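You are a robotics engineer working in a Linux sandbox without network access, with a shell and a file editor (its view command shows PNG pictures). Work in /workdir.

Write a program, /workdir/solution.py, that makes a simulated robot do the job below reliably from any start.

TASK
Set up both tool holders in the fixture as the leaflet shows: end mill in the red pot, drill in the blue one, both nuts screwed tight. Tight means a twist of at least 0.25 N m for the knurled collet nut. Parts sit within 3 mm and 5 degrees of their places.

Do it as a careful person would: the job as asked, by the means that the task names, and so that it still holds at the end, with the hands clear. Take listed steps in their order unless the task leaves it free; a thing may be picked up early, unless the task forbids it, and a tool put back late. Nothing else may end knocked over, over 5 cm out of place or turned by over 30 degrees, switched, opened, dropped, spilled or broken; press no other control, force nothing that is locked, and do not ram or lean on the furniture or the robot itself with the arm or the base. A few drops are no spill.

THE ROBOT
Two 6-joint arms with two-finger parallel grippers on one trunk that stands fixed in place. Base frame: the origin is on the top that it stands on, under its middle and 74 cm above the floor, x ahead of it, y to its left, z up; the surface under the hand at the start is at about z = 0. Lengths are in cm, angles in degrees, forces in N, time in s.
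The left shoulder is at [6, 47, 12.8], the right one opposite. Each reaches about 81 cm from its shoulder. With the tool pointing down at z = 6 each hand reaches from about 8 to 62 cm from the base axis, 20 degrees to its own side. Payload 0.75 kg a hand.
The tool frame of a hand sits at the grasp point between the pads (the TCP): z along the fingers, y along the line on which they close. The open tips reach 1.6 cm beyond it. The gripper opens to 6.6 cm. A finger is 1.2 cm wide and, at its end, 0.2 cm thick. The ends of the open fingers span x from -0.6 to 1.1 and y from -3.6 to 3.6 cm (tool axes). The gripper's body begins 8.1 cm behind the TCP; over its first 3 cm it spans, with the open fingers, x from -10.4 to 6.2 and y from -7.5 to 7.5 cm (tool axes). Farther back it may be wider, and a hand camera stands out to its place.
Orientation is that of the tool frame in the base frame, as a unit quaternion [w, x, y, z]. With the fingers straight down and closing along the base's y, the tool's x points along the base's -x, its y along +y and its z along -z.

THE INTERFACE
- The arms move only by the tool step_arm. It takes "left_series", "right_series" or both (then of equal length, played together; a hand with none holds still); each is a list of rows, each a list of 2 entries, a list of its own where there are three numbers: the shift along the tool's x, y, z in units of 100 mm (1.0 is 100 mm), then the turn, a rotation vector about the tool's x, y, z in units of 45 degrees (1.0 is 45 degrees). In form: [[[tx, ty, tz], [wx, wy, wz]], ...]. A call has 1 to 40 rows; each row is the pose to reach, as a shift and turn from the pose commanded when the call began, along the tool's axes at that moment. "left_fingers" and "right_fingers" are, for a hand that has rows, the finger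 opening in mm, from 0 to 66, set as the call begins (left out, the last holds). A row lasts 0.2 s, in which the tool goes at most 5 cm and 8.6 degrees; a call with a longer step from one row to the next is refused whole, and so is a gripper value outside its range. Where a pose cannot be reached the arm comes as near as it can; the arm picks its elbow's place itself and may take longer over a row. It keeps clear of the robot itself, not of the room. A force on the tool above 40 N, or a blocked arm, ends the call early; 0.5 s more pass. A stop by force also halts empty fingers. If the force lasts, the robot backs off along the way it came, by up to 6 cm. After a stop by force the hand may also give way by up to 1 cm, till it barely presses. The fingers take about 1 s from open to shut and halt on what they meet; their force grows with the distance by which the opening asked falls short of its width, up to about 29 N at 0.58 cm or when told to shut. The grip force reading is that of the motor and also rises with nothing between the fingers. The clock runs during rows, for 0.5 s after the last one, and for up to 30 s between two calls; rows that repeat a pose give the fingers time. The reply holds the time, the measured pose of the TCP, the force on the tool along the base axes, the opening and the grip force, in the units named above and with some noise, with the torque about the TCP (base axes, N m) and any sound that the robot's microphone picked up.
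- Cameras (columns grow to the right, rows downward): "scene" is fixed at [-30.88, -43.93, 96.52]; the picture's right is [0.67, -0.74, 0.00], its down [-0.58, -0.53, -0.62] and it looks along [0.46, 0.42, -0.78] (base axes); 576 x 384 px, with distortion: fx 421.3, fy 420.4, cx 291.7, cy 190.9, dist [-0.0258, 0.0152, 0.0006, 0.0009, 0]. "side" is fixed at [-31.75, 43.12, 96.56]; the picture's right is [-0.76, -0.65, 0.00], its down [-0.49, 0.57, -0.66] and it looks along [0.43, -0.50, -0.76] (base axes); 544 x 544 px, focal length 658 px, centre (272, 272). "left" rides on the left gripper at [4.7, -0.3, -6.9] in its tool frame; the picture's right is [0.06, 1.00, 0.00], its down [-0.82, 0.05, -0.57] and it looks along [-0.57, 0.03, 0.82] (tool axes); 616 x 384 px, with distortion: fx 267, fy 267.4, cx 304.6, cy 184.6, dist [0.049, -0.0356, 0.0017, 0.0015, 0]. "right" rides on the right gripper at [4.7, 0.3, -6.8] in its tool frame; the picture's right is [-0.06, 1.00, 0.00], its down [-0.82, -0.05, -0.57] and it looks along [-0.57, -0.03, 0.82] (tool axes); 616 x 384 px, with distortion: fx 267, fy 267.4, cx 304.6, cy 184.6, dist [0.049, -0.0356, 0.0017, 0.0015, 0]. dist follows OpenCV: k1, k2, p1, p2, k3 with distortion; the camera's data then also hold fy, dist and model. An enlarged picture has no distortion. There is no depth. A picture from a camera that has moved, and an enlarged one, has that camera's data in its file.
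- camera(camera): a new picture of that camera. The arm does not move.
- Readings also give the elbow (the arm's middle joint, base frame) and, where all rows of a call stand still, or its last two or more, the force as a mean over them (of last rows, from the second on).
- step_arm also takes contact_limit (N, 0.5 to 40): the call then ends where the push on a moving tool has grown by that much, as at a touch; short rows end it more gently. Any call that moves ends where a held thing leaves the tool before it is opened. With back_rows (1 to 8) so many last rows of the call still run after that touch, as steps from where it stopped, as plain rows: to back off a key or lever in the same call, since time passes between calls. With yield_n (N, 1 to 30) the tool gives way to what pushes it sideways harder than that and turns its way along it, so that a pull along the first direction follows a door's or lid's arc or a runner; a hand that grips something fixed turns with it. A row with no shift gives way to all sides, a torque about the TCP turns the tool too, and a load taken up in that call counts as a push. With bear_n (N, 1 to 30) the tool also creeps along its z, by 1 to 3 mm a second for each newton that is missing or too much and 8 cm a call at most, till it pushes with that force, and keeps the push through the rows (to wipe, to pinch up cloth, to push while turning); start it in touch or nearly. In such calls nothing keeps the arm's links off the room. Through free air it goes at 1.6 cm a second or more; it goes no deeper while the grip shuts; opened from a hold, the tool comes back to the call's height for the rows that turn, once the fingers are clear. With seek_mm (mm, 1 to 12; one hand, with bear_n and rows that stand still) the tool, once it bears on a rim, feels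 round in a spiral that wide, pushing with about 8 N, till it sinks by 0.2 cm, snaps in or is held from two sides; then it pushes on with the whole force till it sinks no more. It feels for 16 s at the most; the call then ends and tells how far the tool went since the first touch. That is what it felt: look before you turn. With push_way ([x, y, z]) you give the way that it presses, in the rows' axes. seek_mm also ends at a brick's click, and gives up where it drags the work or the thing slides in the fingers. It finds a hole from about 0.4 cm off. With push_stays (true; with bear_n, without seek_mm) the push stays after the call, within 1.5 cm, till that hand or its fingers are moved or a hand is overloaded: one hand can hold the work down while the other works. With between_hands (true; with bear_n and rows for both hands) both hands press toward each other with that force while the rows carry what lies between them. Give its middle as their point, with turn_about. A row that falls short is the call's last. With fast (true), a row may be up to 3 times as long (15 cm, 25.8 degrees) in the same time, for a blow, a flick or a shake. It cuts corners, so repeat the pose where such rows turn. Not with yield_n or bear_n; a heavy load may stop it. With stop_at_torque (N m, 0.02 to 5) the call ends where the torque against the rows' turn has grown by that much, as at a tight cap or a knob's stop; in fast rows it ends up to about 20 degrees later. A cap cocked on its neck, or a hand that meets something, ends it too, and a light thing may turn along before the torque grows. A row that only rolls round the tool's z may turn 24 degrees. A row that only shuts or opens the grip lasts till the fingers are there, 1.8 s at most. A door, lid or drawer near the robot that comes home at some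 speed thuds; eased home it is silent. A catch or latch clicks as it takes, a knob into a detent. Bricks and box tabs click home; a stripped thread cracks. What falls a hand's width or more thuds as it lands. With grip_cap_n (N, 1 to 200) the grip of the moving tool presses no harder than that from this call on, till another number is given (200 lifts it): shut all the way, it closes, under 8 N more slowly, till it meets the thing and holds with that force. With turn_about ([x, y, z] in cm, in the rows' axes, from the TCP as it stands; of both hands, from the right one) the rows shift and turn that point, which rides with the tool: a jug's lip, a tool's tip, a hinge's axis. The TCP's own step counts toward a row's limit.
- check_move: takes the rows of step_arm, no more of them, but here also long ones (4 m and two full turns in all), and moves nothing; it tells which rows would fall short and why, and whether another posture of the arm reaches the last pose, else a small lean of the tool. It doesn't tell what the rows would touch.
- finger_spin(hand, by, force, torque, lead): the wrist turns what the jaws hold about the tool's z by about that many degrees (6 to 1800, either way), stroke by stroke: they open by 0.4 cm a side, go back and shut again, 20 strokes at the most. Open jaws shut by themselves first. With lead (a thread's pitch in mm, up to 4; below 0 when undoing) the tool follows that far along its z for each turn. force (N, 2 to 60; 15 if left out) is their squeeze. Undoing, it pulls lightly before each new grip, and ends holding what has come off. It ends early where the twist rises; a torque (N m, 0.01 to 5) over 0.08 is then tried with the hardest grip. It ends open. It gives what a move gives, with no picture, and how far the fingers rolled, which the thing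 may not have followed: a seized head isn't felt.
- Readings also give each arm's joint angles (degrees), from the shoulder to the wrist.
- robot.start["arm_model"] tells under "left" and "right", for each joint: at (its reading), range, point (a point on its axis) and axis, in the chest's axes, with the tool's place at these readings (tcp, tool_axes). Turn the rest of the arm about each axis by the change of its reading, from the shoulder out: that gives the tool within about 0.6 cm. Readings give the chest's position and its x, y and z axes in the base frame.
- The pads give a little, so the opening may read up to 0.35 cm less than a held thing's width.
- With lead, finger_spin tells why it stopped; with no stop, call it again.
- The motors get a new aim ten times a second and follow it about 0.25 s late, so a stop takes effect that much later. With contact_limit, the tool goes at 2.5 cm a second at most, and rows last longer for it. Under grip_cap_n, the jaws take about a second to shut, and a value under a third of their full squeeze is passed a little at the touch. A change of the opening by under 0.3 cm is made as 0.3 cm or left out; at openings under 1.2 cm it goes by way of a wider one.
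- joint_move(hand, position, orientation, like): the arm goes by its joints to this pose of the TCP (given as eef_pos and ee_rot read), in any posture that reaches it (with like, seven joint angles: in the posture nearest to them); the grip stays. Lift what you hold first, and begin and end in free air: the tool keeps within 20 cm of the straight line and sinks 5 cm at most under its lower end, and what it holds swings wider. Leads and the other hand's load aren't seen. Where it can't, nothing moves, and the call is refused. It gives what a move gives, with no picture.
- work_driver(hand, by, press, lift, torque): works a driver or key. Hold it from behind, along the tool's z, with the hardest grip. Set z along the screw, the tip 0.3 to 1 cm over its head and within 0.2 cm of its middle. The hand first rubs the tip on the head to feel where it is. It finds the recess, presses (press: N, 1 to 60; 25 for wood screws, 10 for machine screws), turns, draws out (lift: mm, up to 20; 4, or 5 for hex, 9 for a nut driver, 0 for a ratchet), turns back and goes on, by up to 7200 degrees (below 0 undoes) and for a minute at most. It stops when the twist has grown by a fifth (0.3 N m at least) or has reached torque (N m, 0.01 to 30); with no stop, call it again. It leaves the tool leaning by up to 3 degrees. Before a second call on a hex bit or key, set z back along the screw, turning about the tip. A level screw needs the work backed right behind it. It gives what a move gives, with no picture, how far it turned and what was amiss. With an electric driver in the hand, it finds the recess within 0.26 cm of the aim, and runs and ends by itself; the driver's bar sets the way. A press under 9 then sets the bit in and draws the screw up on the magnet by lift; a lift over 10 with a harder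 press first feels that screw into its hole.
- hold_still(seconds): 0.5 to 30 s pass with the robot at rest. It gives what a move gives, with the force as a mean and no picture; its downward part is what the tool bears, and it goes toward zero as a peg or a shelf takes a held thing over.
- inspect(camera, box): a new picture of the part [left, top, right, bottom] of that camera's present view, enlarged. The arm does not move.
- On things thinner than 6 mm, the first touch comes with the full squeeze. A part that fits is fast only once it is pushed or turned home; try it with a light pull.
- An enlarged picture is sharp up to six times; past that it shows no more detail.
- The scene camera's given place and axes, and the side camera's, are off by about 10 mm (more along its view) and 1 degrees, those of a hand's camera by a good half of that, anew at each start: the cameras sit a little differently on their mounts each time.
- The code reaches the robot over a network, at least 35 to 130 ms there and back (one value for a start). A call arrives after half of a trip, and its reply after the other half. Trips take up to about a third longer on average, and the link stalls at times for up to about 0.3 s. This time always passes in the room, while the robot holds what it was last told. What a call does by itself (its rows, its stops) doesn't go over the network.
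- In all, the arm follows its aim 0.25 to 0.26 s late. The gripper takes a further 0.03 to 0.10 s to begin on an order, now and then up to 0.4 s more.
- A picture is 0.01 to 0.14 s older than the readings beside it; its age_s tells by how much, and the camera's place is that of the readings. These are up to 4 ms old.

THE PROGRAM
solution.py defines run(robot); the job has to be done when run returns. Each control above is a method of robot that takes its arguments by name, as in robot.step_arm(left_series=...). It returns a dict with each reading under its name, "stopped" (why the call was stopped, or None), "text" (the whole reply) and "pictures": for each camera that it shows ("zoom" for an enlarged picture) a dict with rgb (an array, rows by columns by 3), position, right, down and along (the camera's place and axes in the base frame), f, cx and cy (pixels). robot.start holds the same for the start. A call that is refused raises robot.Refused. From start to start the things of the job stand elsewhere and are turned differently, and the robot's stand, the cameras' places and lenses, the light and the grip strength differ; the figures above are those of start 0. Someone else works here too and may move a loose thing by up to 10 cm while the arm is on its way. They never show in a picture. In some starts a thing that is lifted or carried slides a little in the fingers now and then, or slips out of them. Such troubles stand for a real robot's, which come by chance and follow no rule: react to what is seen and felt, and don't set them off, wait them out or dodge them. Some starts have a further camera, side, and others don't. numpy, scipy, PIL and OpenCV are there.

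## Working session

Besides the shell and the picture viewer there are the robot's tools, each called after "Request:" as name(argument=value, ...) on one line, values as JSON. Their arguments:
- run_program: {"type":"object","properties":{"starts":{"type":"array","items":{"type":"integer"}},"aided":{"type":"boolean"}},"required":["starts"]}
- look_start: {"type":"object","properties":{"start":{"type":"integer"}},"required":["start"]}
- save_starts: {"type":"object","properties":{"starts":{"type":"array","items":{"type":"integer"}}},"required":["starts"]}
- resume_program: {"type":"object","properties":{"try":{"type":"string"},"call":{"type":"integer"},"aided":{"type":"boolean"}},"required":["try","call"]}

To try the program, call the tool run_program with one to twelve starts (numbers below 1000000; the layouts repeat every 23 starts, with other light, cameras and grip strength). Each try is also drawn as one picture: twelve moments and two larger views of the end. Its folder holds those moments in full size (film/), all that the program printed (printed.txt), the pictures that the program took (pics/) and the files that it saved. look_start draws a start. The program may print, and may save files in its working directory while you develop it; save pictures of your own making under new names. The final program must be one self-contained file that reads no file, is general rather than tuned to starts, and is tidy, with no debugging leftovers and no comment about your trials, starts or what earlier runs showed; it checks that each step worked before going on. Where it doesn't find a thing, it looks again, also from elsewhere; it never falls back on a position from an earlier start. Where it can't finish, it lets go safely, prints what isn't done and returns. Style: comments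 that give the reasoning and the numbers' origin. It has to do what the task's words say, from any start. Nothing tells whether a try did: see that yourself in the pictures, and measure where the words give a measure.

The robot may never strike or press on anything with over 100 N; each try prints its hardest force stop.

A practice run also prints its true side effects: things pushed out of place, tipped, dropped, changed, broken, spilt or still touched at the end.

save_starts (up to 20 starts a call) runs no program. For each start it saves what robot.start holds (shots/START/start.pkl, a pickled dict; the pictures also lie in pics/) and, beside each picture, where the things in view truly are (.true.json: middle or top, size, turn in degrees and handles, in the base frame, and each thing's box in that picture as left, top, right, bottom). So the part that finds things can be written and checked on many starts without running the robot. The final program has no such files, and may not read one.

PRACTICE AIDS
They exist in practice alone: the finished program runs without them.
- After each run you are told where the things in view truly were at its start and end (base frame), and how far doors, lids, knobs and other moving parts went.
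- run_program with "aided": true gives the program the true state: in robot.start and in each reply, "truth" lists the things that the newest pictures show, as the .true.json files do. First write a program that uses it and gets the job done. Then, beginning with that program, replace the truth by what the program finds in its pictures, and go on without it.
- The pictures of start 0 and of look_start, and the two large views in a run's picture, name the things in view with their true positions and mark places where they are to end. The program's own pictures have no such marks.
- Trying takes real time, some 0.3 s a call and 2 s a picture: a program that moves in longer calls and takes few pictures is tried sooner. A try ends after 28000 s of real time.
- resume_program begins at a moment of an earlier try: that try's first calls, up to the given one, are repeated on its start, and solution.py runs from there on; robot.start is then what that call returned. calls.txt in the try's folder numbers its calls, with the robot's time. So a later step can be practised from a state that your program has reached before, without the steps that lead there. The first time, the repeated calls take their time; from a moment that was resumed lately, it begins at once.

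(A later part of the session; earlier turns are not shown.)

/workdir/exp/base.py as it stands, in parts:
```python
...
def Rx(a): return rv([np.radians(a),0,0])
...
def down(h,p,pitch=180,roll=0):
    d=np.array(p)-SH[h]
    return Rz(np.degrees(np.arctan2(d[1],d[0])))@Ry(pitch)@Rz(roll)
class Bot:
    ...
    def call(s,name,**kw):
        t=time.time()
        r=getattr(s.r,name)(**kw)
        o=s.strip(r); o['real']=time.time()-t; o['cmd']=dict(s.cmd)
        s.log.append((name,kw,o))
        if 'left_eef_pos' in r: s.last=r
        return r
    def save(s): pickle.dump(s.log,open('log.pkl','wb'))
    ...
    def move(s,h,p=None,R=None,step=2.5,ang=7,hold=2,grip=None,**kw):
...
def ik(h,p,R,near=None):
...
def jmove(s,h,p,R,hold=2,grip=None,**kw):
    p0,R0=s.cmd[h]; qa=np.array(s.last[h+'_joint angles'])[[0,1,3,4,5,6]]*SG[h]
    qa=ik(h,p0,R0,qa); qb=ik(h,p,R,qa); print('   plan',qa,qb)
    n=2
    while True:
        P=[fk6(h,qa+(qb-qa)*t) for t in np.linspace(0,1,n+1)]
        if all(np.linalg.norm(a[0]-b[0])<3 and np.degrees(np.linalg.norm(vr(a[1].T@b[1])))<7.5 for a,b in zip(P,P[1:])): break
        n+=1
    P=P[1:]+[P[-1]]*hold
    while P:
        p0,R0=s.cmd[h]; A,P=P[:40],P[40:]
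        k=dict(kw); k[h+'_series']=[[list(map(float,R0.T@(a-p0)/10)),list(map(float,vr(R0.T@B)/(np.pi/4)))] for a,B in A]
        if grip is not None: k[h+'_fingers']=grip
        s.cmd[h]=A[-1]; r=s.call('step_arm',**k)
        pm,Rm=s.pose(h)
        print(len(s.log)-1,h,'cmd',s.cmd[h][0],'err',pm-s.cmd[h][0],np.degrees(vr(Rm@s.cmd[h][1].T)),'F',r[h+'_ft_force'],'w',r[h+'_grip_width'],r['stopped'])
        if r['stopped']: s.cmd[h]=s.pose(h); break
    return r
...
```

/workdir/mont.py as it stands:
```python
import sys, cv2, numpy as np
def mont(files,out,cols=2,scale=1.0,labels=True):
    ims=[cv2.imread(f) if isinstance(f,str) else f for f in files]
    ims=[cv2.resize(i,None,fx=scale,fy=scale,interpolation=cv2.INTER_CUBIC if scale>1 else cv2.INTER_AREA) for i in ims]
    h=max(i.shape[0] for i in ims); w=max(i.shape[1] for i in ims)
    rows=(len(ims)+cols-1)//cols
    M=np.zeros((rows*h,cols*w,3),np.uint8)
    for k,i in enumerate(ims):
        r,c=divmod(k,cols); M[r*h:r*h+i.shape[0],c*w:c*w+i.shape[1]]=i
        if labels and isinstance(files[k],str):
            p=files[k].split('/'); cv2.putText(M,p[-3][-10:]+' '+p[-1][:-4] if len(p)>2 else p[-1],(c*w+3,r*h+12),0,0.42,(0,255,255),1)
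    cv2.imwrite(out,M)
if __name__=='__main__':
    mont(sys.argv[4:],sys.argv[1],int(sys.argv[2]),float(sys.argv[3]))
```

View /workdir/v/a.png

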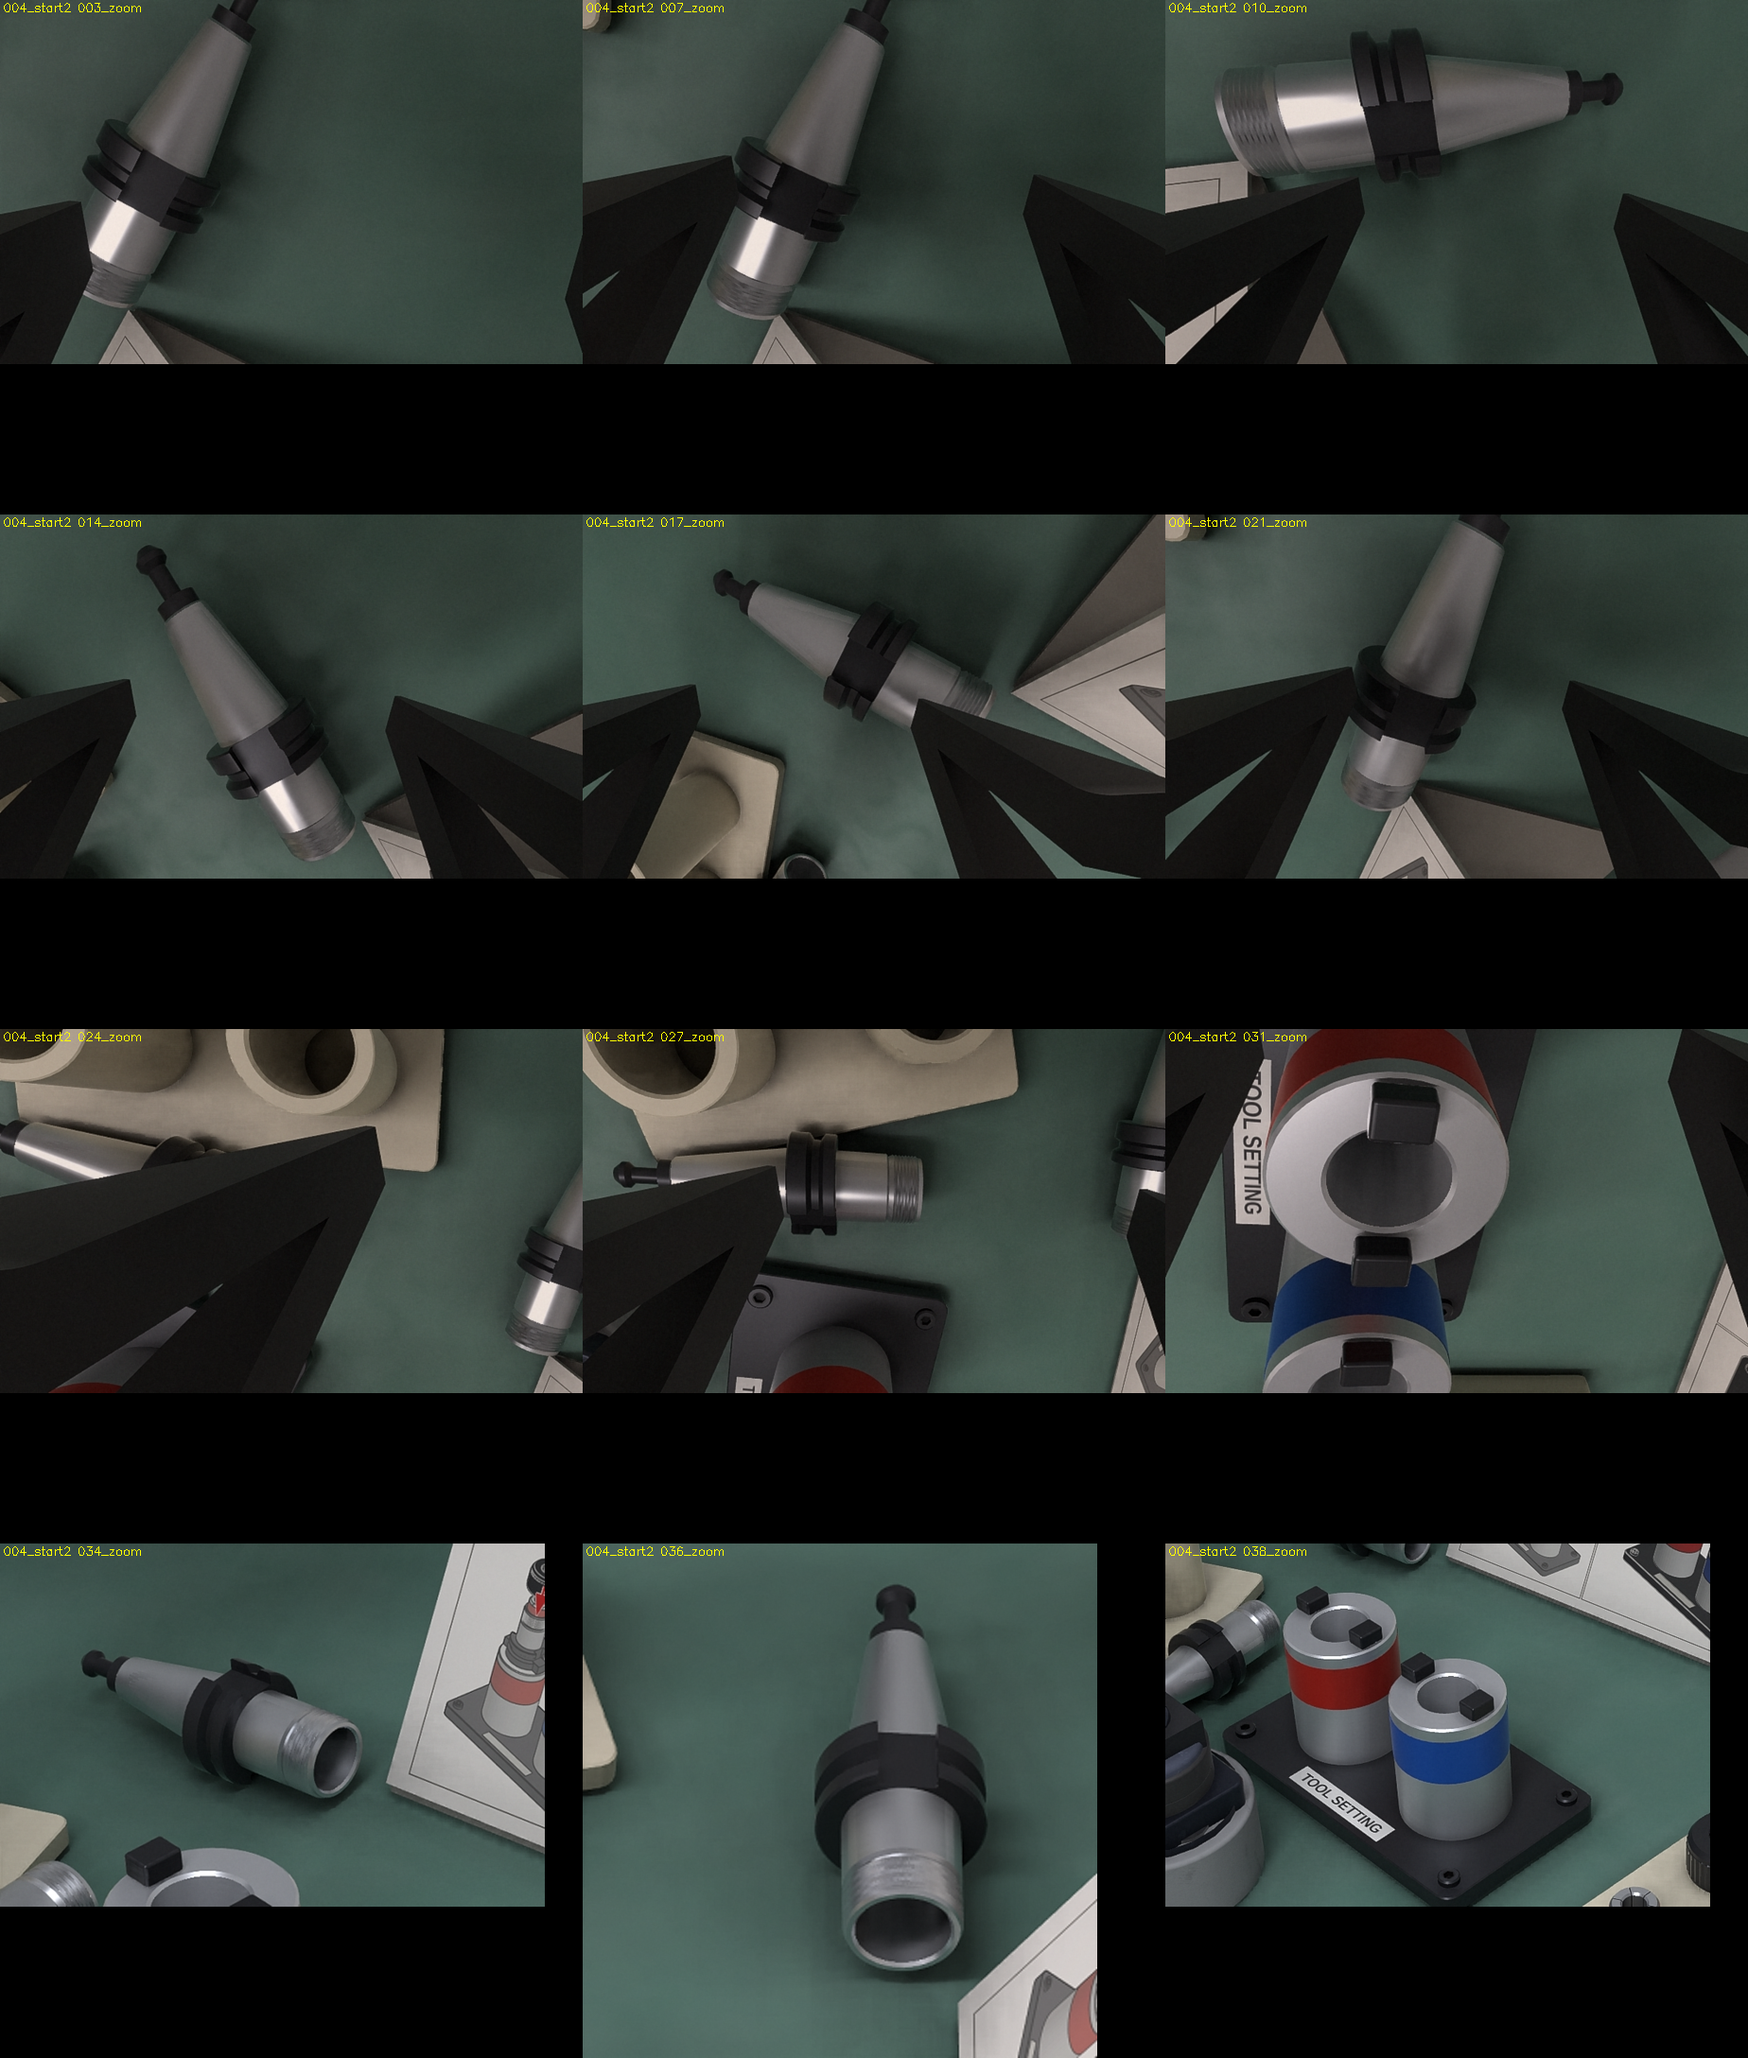

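```bash
cd /workdir
cat > exp/eng.py <<'E'
import numpy as np, cv2, json, pickle, glob
from scipy.spatial.transform import Rotation as Rot
from scipy.optimize import least_squares
from scipy.ndimage import map_coordinates
np.set_printoptions(precision=2,suppress=True,linewidth=170)
def rv(v): return Rot.from_rotvec(v).as_matrix()
def vr(R): return Rot.from_matrix(R).as_rotvec()
def Rz(a): return rv([0,0,np.radians(a)])
def pose(R=np.eye(3),p=(0,0,0)):
    T=np.eye(4); T[:3,:3]=R; T[:3,3]=p; return T
def inv(T): return pose(T[:3,:3].T,-T[:3,:3].T@T[:3,3])
def ap(T,P): return np.asarray(P)@T[:3,:3].T+T[:3,3]
def twist(x): return pose(rv(x[3:6]),x[:3])
class View:
    def __init__(s,path):
        j=json.load(open(path[:-4]+'.json')); im=cv2.imread(path)
        s.f=j['f']; s.c=np.array([j['cx'],j['cy']])
        if 'dist' in j:
            K=np.array([[j['f'],0,j['cx']],[0,j['fy'],j['cy']],[0,0,1]]); K2=K.copy(); K2[1,1]=j['f']
            im=cv2.undistort(im,K,np.array(j['dist'],float),None,K2)
        s.bgr=im; s.img=cv2.GaussianBlur(im.astype(np.float32),(0,0),0.8)
        R=np.array([j['right'],j['down'],j['along']]).T; R=Rot.from_matrix(R).as_matrix()
        s.T=pose(R,j['position']); s.T0=s.T.copy(); s.path=path
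    def proj(s,Pc): return s.f*Pc[...,:2]/Pc[...,2:]+s.c
def ring(x,y,z,r,n=48):
    a=np.arange(n)*2*np.pi/n; c,s=np.cos(a),np.sin(a)
    return np.c_[x+r*c,y+r*s,np.full(n,z)],np.c_[-s,c,0*a]
def seg(a,b,n=8):
    a,b=np.array(a,float),np.array(b,float); t=(np.arange(n)+.5)/n
    return a+np.outer(t,b-a),np.tile((b-a)/np.linalg.norm(b-a),(n,1))
def wall(C,x,y,z0,r0,z1,r1,n=8):
    k=(r1-r0)/(z1-z0); rho=np.hypot(C[0]-x,C[1]-y); f=np.arctan2(C[1]-y,C[0]-x); d=np.arccos(np.clip((r0+k*(C[2]-z0))/rho,-1,1))
    return [seg([x+r0*np.cos(a),y+r0*np.sin(a),z0],[x+r1*np.cos(a),y+r1*np.sin(a),z1],n) for a in (f+d,f-d)]
def box(lo,hi,n=4,m=0.0):
    o=[]
    for ax in range(3):
        for i in (0,1):
            for j in (0,1):
                a=np.array(lo,float); b=np.array(hi,float); u,v=(ax+1)%3,(ax+2)%3
                a[u]=b[u]=(lo,hi)[i][u]; a[v]=b[v]=(lo,hi)[j][v]; a[ax]+=m; b[ax]-=m
                o.append(seg(a,b,n))
    return o
def cat(L): return np.vstack([a for a,b in L]),np.vstack([b for a,b in L])
def visible(P,C,inside):
    d=C-P; L=np.linalg.norm(d,axis=1,keepdims=True); d/=L
    t=np.geomspace(0.08,20,50)
    Q=P[:,None]+d[:,None]*t[None,:,None]
    return ~(inside(Q)&(t<L)).any(1)
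def search(v,uv,n,L,thr=2.5):
    t=np.arange(-L-1,L+1.01,0.5); tg=np.c_[-n[:,1],n[:,0]]
    prof=0
    for o in (-1.5,0,1.5):
        Q=(uv[:,None]+n[:,None]*t[None,:,None]+tg[:,None]*o).astype(np.float32)
        prof=prof+cv2.remap(v.img,Q[...,0],Q[...,1],cv2.INTER_LINEAR,borderMode=cv2.BORDER_REPLICATE)/3
    g=np.linalg.norm(prof[:,2:]-prof[:,:-2],axis=2); t=t[1:-1]
    pk=(g[:,1:-1]>=g[:,:-2])&(g[:,1:-1]>g[:,2:])&(g[:,1:-1]>thr)
    sc=np.where(pk,np.minimum(g[:,1:-1],20)*np.exp(-.5*(t[1:-1]/(0.6*L))**2),0); k=sc.argmax(1)+1; i=np.arange(len(k))
    a,b,c=g[i,k-1],g[i,k],g[i,k+1]
    return t[k]+0.25*(a-c)/np.minimum(a-2*b+c,-1e-6), sc.max(1)>0
def match(v,T,model,par,L):
    C=inv(T)[:3,3]; P,D,inside=model(par,C)
    Pc=ap(T,P); uv=v.proj(Pc); tg=v.proj(ap(T,P+0.01*D))-uv; tg/=np.linalg.norm(tg,axis=1,keepdims=True)+1e-9
    n=np.c_[tg[:,1],-tg[:,0]]; H,W=v.img.shape[:2]
    ok=visible(P,C,inside)&(Pc[:,2]>1)&(uv>3).all(1)&(uv<[W-4,H-4]).all(1)
    if getattr(v,'mask',None) is not None:
        i=np.clip(uv.round().astype(int),0,[W-1,H-1]); ok&=v.mask[i[:,1],i[:,0]]==0
    idx=np.flatnonzero(ok); d,f=search(v,uv[idx],n[idx],L)
    return idx[f],n[idx[f]],(uv[idx]+n[idx]*d[:,None])[f],idx
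def draw(v,T,model,par,scale=2,im=None):
    if im is None: im=cv2.resize((255*(v.bgr/255.)**0.7).astype(np.uint8),None,fx=scale,fy=scale,interpolation=cv2.INTER_CUBIC)
    C=inv(T)[:3,3]; P,D,inside=model(par,C); ok=visible(P,C,inside)&(ap(T,P)[:,2]>1)
    for u in (v.proj(ap(T,P[ok]))+.5)*scale-.5: cv2.circle(im,tuple(np.clip(u*16,-1e6,1e6).round().astype(int).tolist()),14,(0,255,255),-1,cv2.LINE_AA,4)
    return im
def fit(views,Ts,model,par,free,Ls=(10,6,4,3,2,2),prior=None):
    Ts=[T.copy() for T in Ts]; par=dict(par)
    for L in Ls:
        M=[match(v,T,model,par,L) for v,T in zip(views,Ts)]
        Cs=[inv(T)[:3,3] for T in Ts]
        def res(x):
            p=dict(par); p.update({k:par[k]+x[6*len(Ts)+i] for i,k in enumerate(free)}); r=[]
            for i,(v,T,(idx,n,q,_)) in enumerate(zip(views,Ts,M)):
                P=model(p,Cs[i])[0][idx]; r.append(((v.proj(ap(T@twist(x[6*i:6*i+6]),P))-q)*n).sum(1))
            return np.concatenate(r+[x*1.0])
        s=least_squares(res,np.zeros(6*len(Ts)+len(free)),loss='cauchy',f_scale=max(0.5,L/4),max_nfev=8)
        Ts=[T@twist(s.x[6*i:6*i+6]) for i,T in enumerate(Ts)]; par.update({k:par[k]+s.x[6*len(Ts)+i] for i,k in enumerate(free)})
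    return Ts,par,np.median(np.abs(s.fun))
FIX=dict(s=4.5,R=3.2,top=9.0,ch=0.1,b1=8.3,b0=5.6,rb=1.6,rc=1.72,k0=1.9,k1=3.3,kw=0.7,kt=10.0,t=1.2,lx=3.5,ly0=-5.1,ly1=-3.7,bx=8.8,by=4.3,br=0.6)
def fixture(p,C):
    L=[]
    for x in (-p['s'],p['s']):
        L+=[ring(x,0,p['top'],p['R']-p['ch']),ring(x,0,p['b1'],p['R']),ring(x,0,p['b0'],p['R']),ring(x,0,p['t'],p['R']),ring(x,0,p['top']-(p['rc']-p['rb']),p['rb'],32),ring(x,0,p['top'],p['rc'],32)]
        L+=wall(C,x,0,p['t'],p['R'],p['top'],p['R'],12)
        L+=box([x+p['k0'],-p['kw'],p['top']],[x+p['k1'],p['kw'],p['kt']],3,.15)+box([x-p['k1'],-p['kw'],p['top']],[x-p['k0'],p['kw'],p['kt']],3,.15)
    for z in (0,p['t']):
        L+=[seg([-9,y,z],[9,y,z],20) for y in (-5.5,5.5)]+[seg([x,-4.5,z],[x,4.5,z],12) for x in (-10,10)]
    L+=[seg([-p['lx'],y,p['t']+.01],[p['lx'],y,p['t']+.01],10) for y in (p['ly0'],p['ly1'])]+[seg([x,p['ly0'],p['t']+.01],[x,p['ly1'],p['t']+.01],4) for x in (-p['lx'],p['lx'])]
    def inside(Q):
        x,y,z=np.abs(Q[...,0]),np.abs(Q[...,1]),Q[...,2]; dx=np.abs(x-p['s']); r=np.hypot(dx,y); e=0.015
        return ((x<10-e)&(y<5.5-e)&(z<p['t']-e))|((r<np.minimum(p['R'],p['R']-p['ch']+p['top']-z)-e)&(r>np.maximum(p['rb'],p['rc']-p['top']+z)+e)&(z<p['top']-e))|((dx>p['k0']+e)&(dx<p['k1']-e)&(y<p['kw']-e)&(z<p['kt']-e))
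    return (*cat(L),inside)
HOL=dict(h0=0.25,h1=0.5,hr=0.55,nr=0.35,c0=1.8,c1=2.3,cr=0.82,r0=0.88,g=7.14,r1=1.59,f0=7.3,f1=9.3,fr=2.3,v0=8.0,v1=8.7,nr2=1.58,t0=11.6,tr=1.6,br=1.3,sw=0.8,sd=1.63,e=0.1)
def holder(p,C):
    L=wall(C,0,0,p['h1']+.35,p['nr'],p['c0'],p['nr'],5)+wall(C,0,0,p['c0'],p['cr'],p['c1'],p['cr'],3)+wall(C,0,0,p['h0'],p['hr'],p['h1'],p['hr'],2)
    L+=wall(C,0,0,p['c1'],p['r0'],p['g'],p['r1'],14)+wall(C,0,0,p['f1'],p['nr2'],p['t0']-.2,p['nr2'],8)+wall(C,0,0,p['t0'],p['tr'],12.8,p['tr'],5)
    L+=wall(C,0,0,p['f0'],p['fr'],p['v0'],p['fr'],3)+wall(C,0,0,p['v1'],p['fr'],p['f1'],p['fr'],3)
    L+=[ring(0,0,0,p['hr']-p['h0'],16),ring(0,0,p['c1'],p['r0'],24),ring(0,0,p['c0'],p['cr'],24),ring(0,0,p['f0'],p['r1']),ring(0,0,p['f1'],p['nr2']),ring(0,0,12.9,p['tr']-p['e']),ring(0,0,12.9,p['br'])]
    a=np.linspace(0.4,np.pi-0.4,20); a=np.r_[a,a+np.pi]
    for z in (p['f0'],p['v0'],p['v1'],p['f1']): L.append((np.c_[p['fr']*np.cos(a),p['fr']*np.sin(a),0*a+z],np.c_[-np.sin(a),np.cos(a),0*a]))
    xs=np.sqrt(p['fr']**2-p['sw']**2)
    for sx in (1,-1):
        for sy in (1,-1):
            y=sy*p['sw']; L+=[seg([sx*p['sd'],y,z],[sx*xs,y,z],3) for z in (p['f0'],p['f1'])]+[seg([sx*xs,y,p['f0']],[sx*xs,y,p['v0']],3),seg([sx*xs,y,p['v1']],[sx*xs,y,p['f1']],3)]
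    zs=[0,p['h0'],p['h1'],p['h1']+.2,p['c0'],p['c0']+.001,p['c1'],p['c1']+.001,p['g'],p['f0'],p['f0']+.001,p['v0'],(p['v0']+p['v1'])/2,p['v1'],p['f1'],p['f1']+.001,12.8,12.9]
    rs=[p['hr']-p['h0'],p['hr'],p['hr'],p['nr'],p['nr'],p['cr'],p['cr'],p['r0'],p['r1'],p['r1'],p['fr'],p['fr'],1.9,p['fr'],p['fr'],p['nr2'],p['nr2'],p['tr']-p['e']]
    def inside(Q):
        r=np.hypot(Q[...,0],Q[...,1]); z=Q[...,2]
        return (r<np.interp(z,zs,rs,0,0)-.015)&~((z>10)&(r<p['br']+.015))&~((np.abs(Q[...,1])<p['sw']+.015)&(np.abs(Q[...,0])>p['sd']-.015))
    return (*cat(L),inside)
E
cat > exp/f1.py <<'E'
import sys; sys.path[:0]=['/workdir/exp','/workdir']
from eng import *; from mont import mont
F0=pose(Rz(0),[18.3,-9,0]); F2=pose(Rz(-90),[13,-4,0])
V=[(View('runs/004_start2/pics/038_zoom.png'),F2),(View('runs/002_start0/pics/008_zoom.png'),F0),(View('runs/003_start0/pics/011_zoom.png'),F0),(View('runs/003_start0/pics/008_right.png'),F0)]
mont([draw(v,inv(v.T)@F,fixture,FIX,1.5) for v,F in V],'v/a.png',2)
E
python3 exp/f1.py
```

```text
(no output)
```

View /workdir/v/a.png

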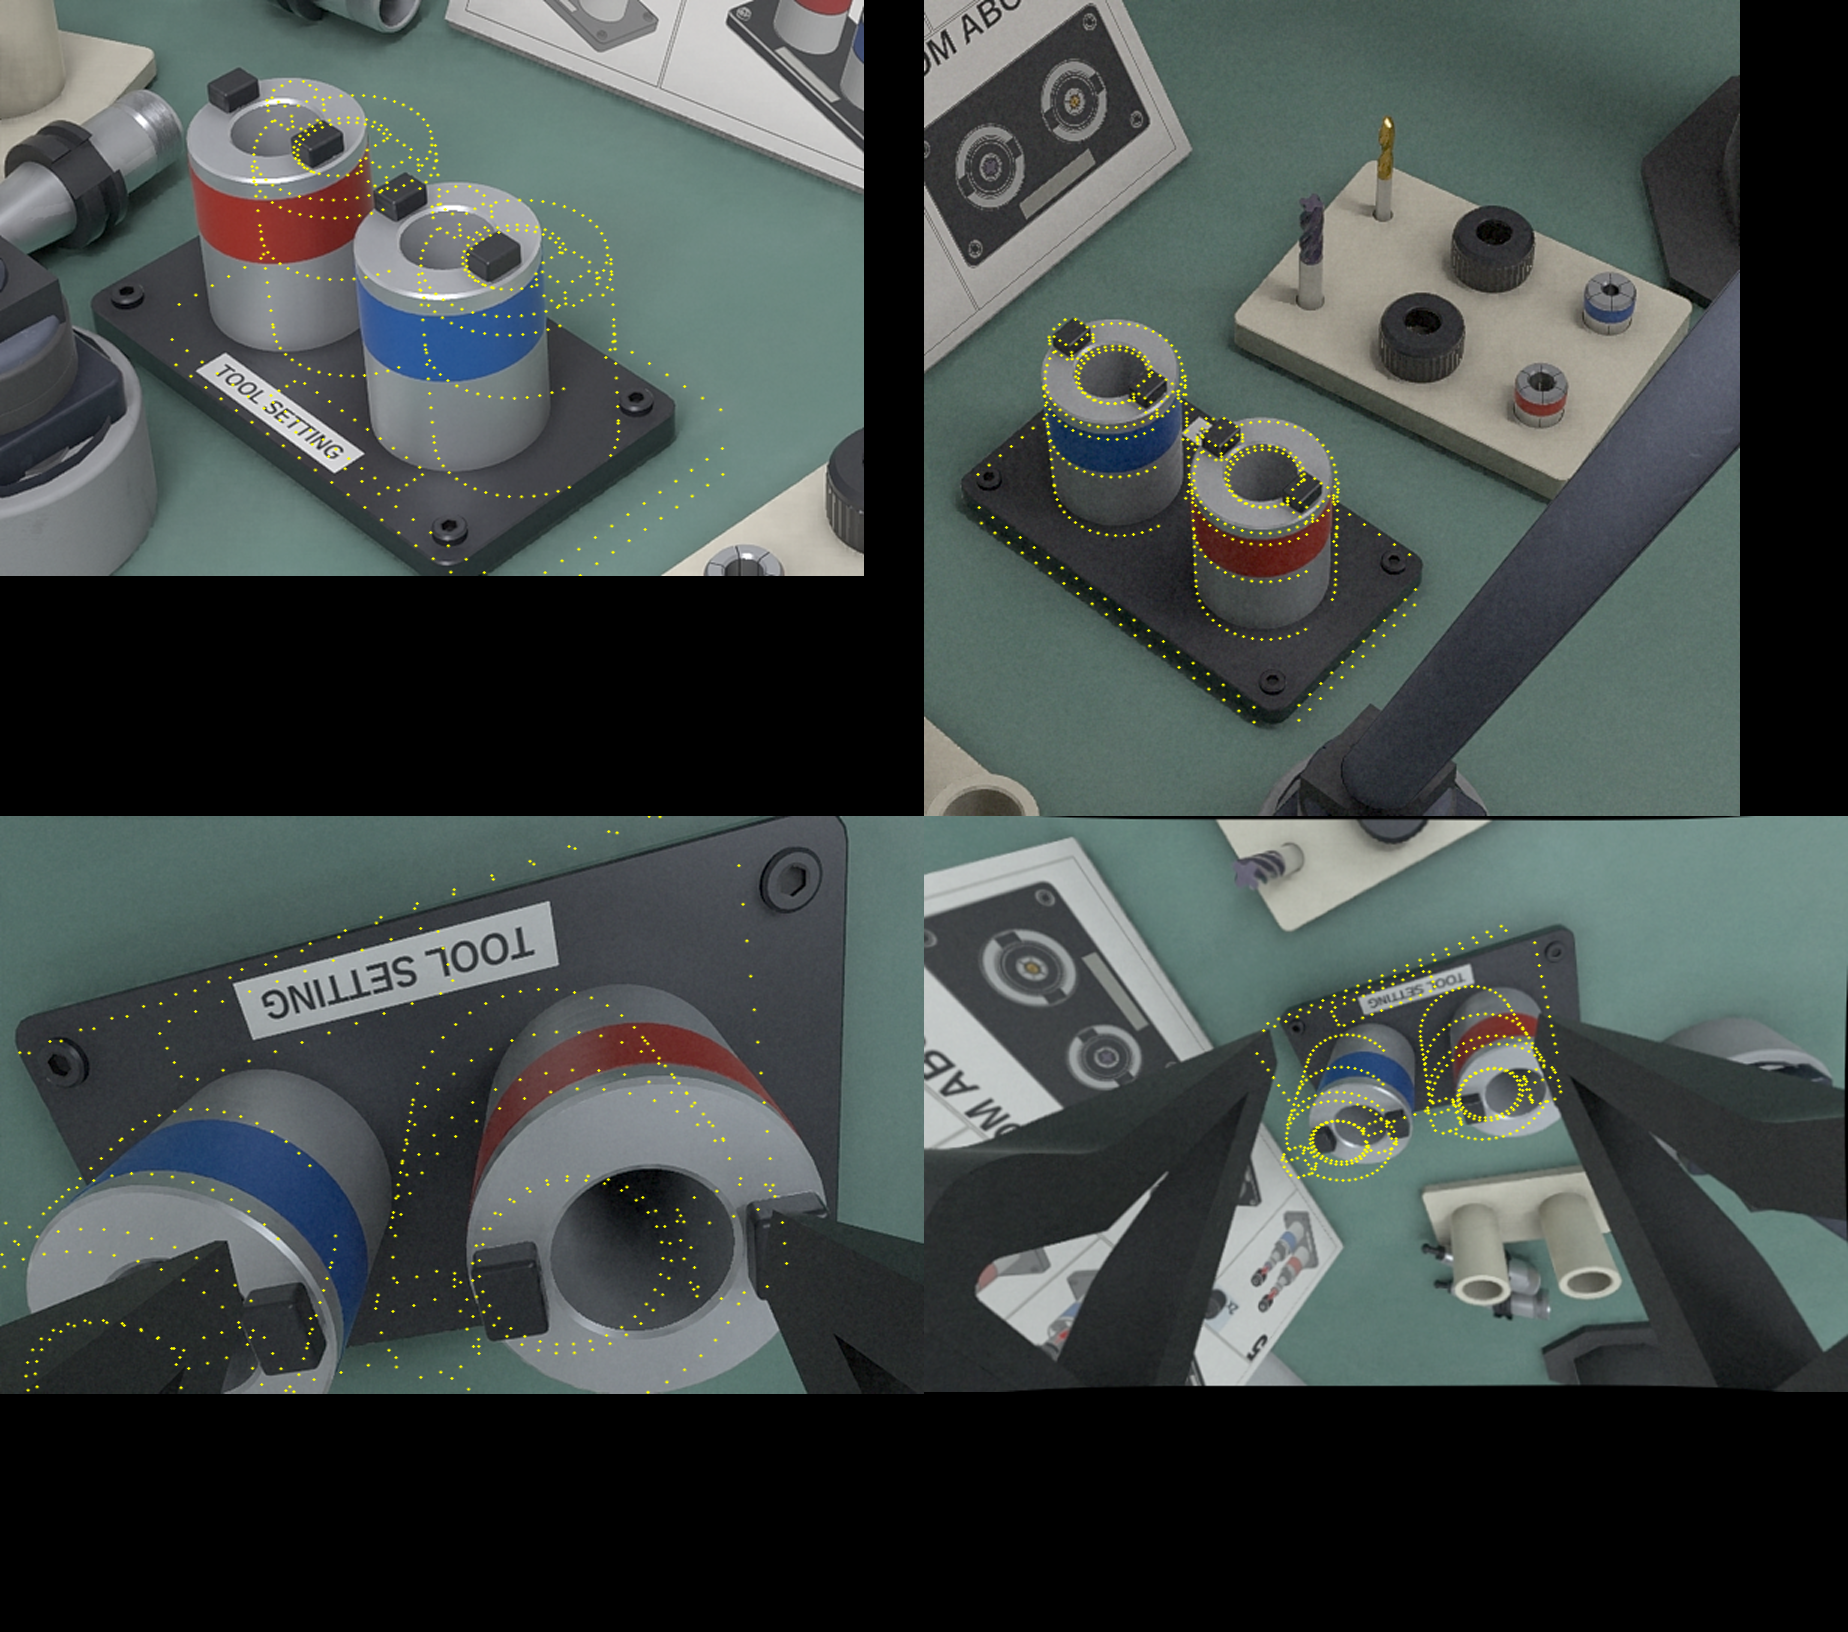

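```bash
cd /workdir; python3 - <<'E'
import sys; sys.path[:0]=['/workdir/exp','/workdir']
from eng import *; from mont import mont
ims=[]
for f in ('029_right','022_right'):
    v=View(f'runs/003_start0/pics/{f}.png'); im=(255*np.clip(v.bgr/120.,0,1)**0.6).astype(np.uint8)[100:]
    im=cv2.resize(im,None,fx=2.5,fy=2.5,interpolation=cv2.INTER_CUBIC)
    for x in range(0,616,50): cv2.putText(im,str(x),(int(x*2.5),12),0,.4,(0,0,255)); cv2.line(im,(int(x*2.5+.75),0),(int(x*2.5+.75),20),(0,0,255))
    ims.append(im)
mont(ims,'v/a.png',1)
E
```

```text
(no output)
```

View /workdir/v/a.png

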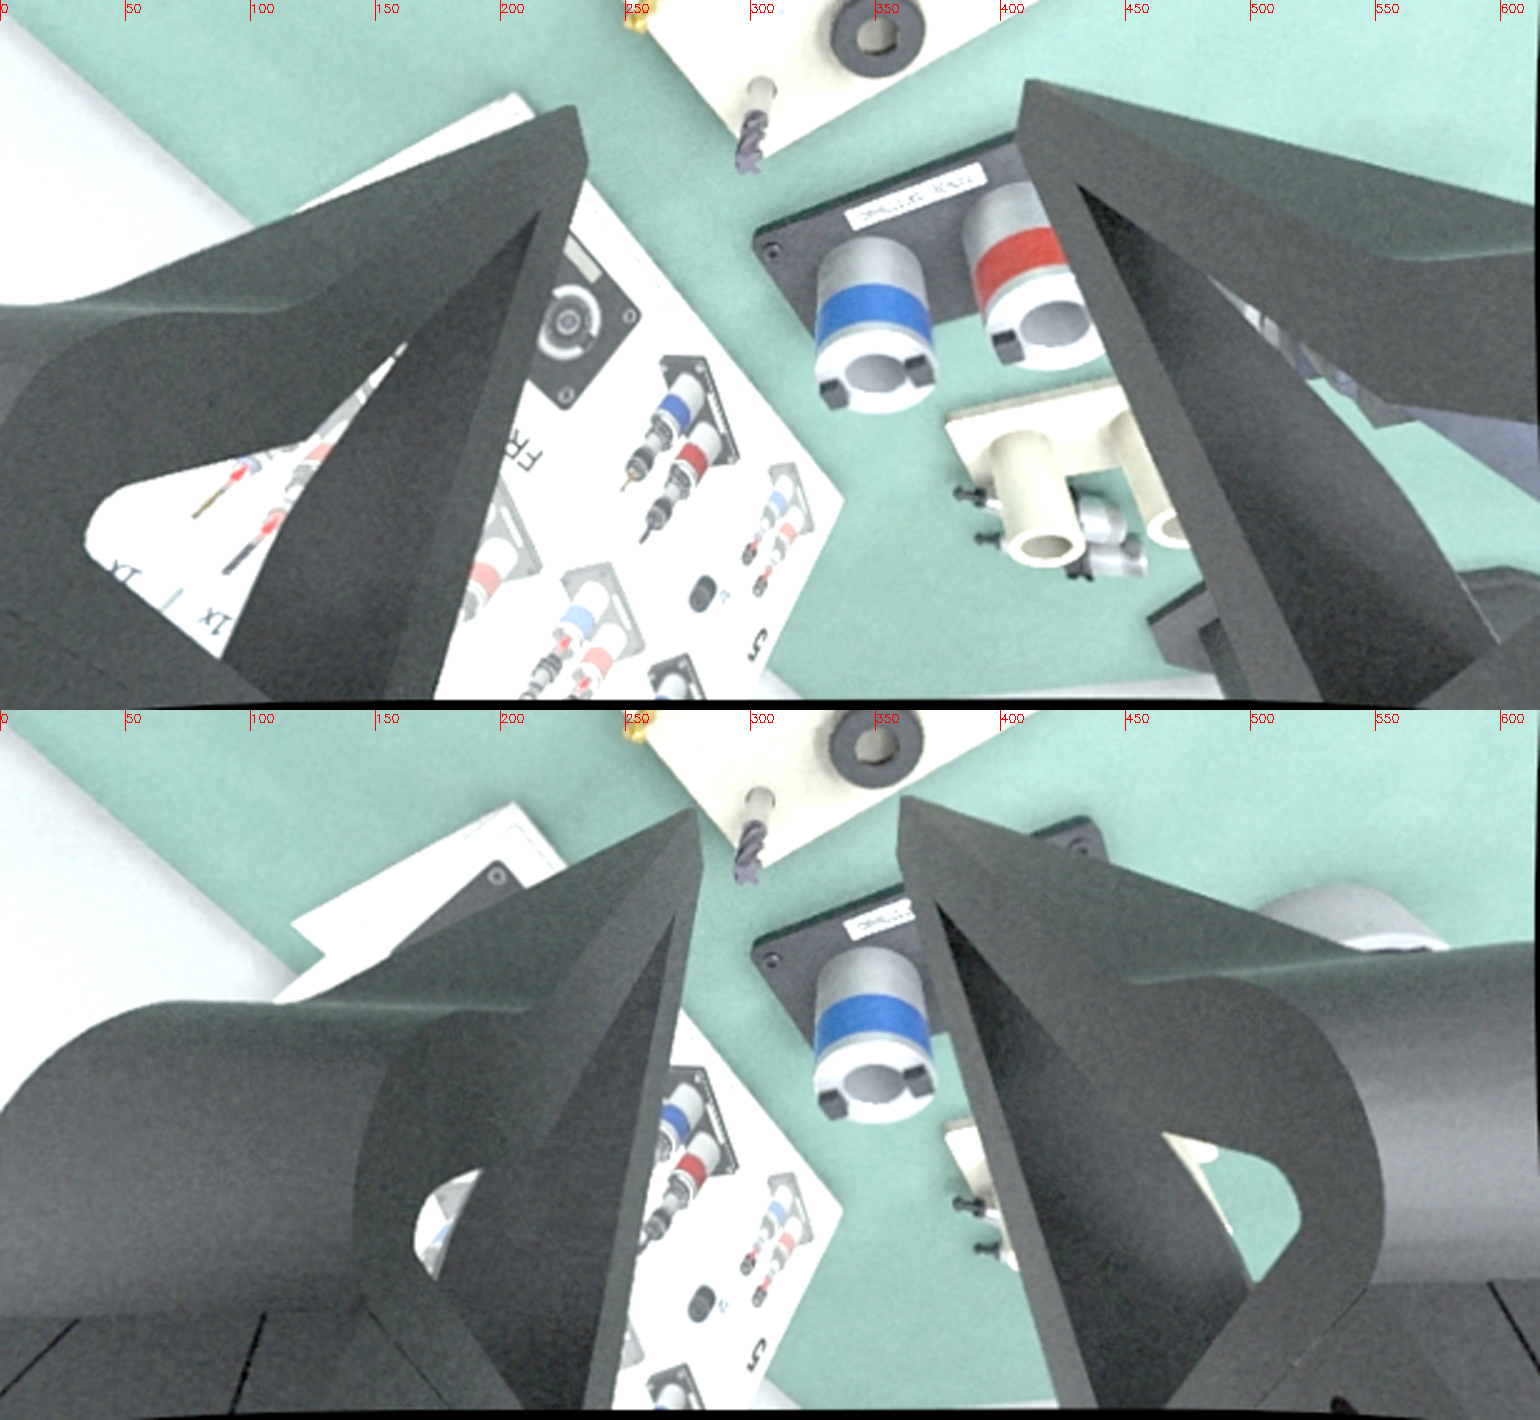

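```bash
cd /workdir; cat exp/base.py - > solution.py <<'E'
def run(robot):
    b=Bot(robot); rng=np.random.default_rng(1)
    try:
        F=np.array([t['centre'] for t in robot.start['truth'] if t['name']=='tightening fixture'][0])
        for h in ('right','left'):
            sg=1 if h=='left' else -1
            p=[22,sg*20,28]; b.jmove(h,p,down(h,p,190 if h=='left' else 180))
            for g in (45,25,66):
                b.move(h,grip=g,hold=2); b.call('camera',camera=h)
            n=0; tries=0
            while n<16 and tries<5000:
                tries+=1
                p=np.array([rng.uniform(8,26),sg*rng.uniform(-2,26),rng.uniform(17,28)])
                R=down(h,p,rng.uniform(130,195),0)@Rx(rng.uniform(-20,20))@Rz(rng.uniform(-100,100))
                q=ik(h,p,R)
                if q is None or q[4]<20 or q[4]>120 or q[2]<15 or abs(q[3])>80 or abs(q[5])>150 or (h=='left' and q[1]<-2) or q[1]<-30: continue
                c=R.T@(F-p)-[4.7,0,-6.9]; z=c@[-.575,0,.817]; v=c@[-.817,0,-.575]/z; u=c[1]/z
                if z<14 or abs(u)>0.3 or not -0.45<v<-0.1: continue
                if (p+R@[-10.4,0,-9])[0]>31 or (p+R@[-10.4,0,-9])[0]<4: continue
                n+=1
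                b.jmove(h,p,R); b.call('camera',camera=h)
            p=[24,sg*24,30]; b.jmove(h,p,down(h,p,190 if h=='left' else 180))
    finally:
        b.save()
E
sed -i "s/print('   plan',qa,qb)/pass/" solution.py exp/base.py
```

```text
(no output)
```

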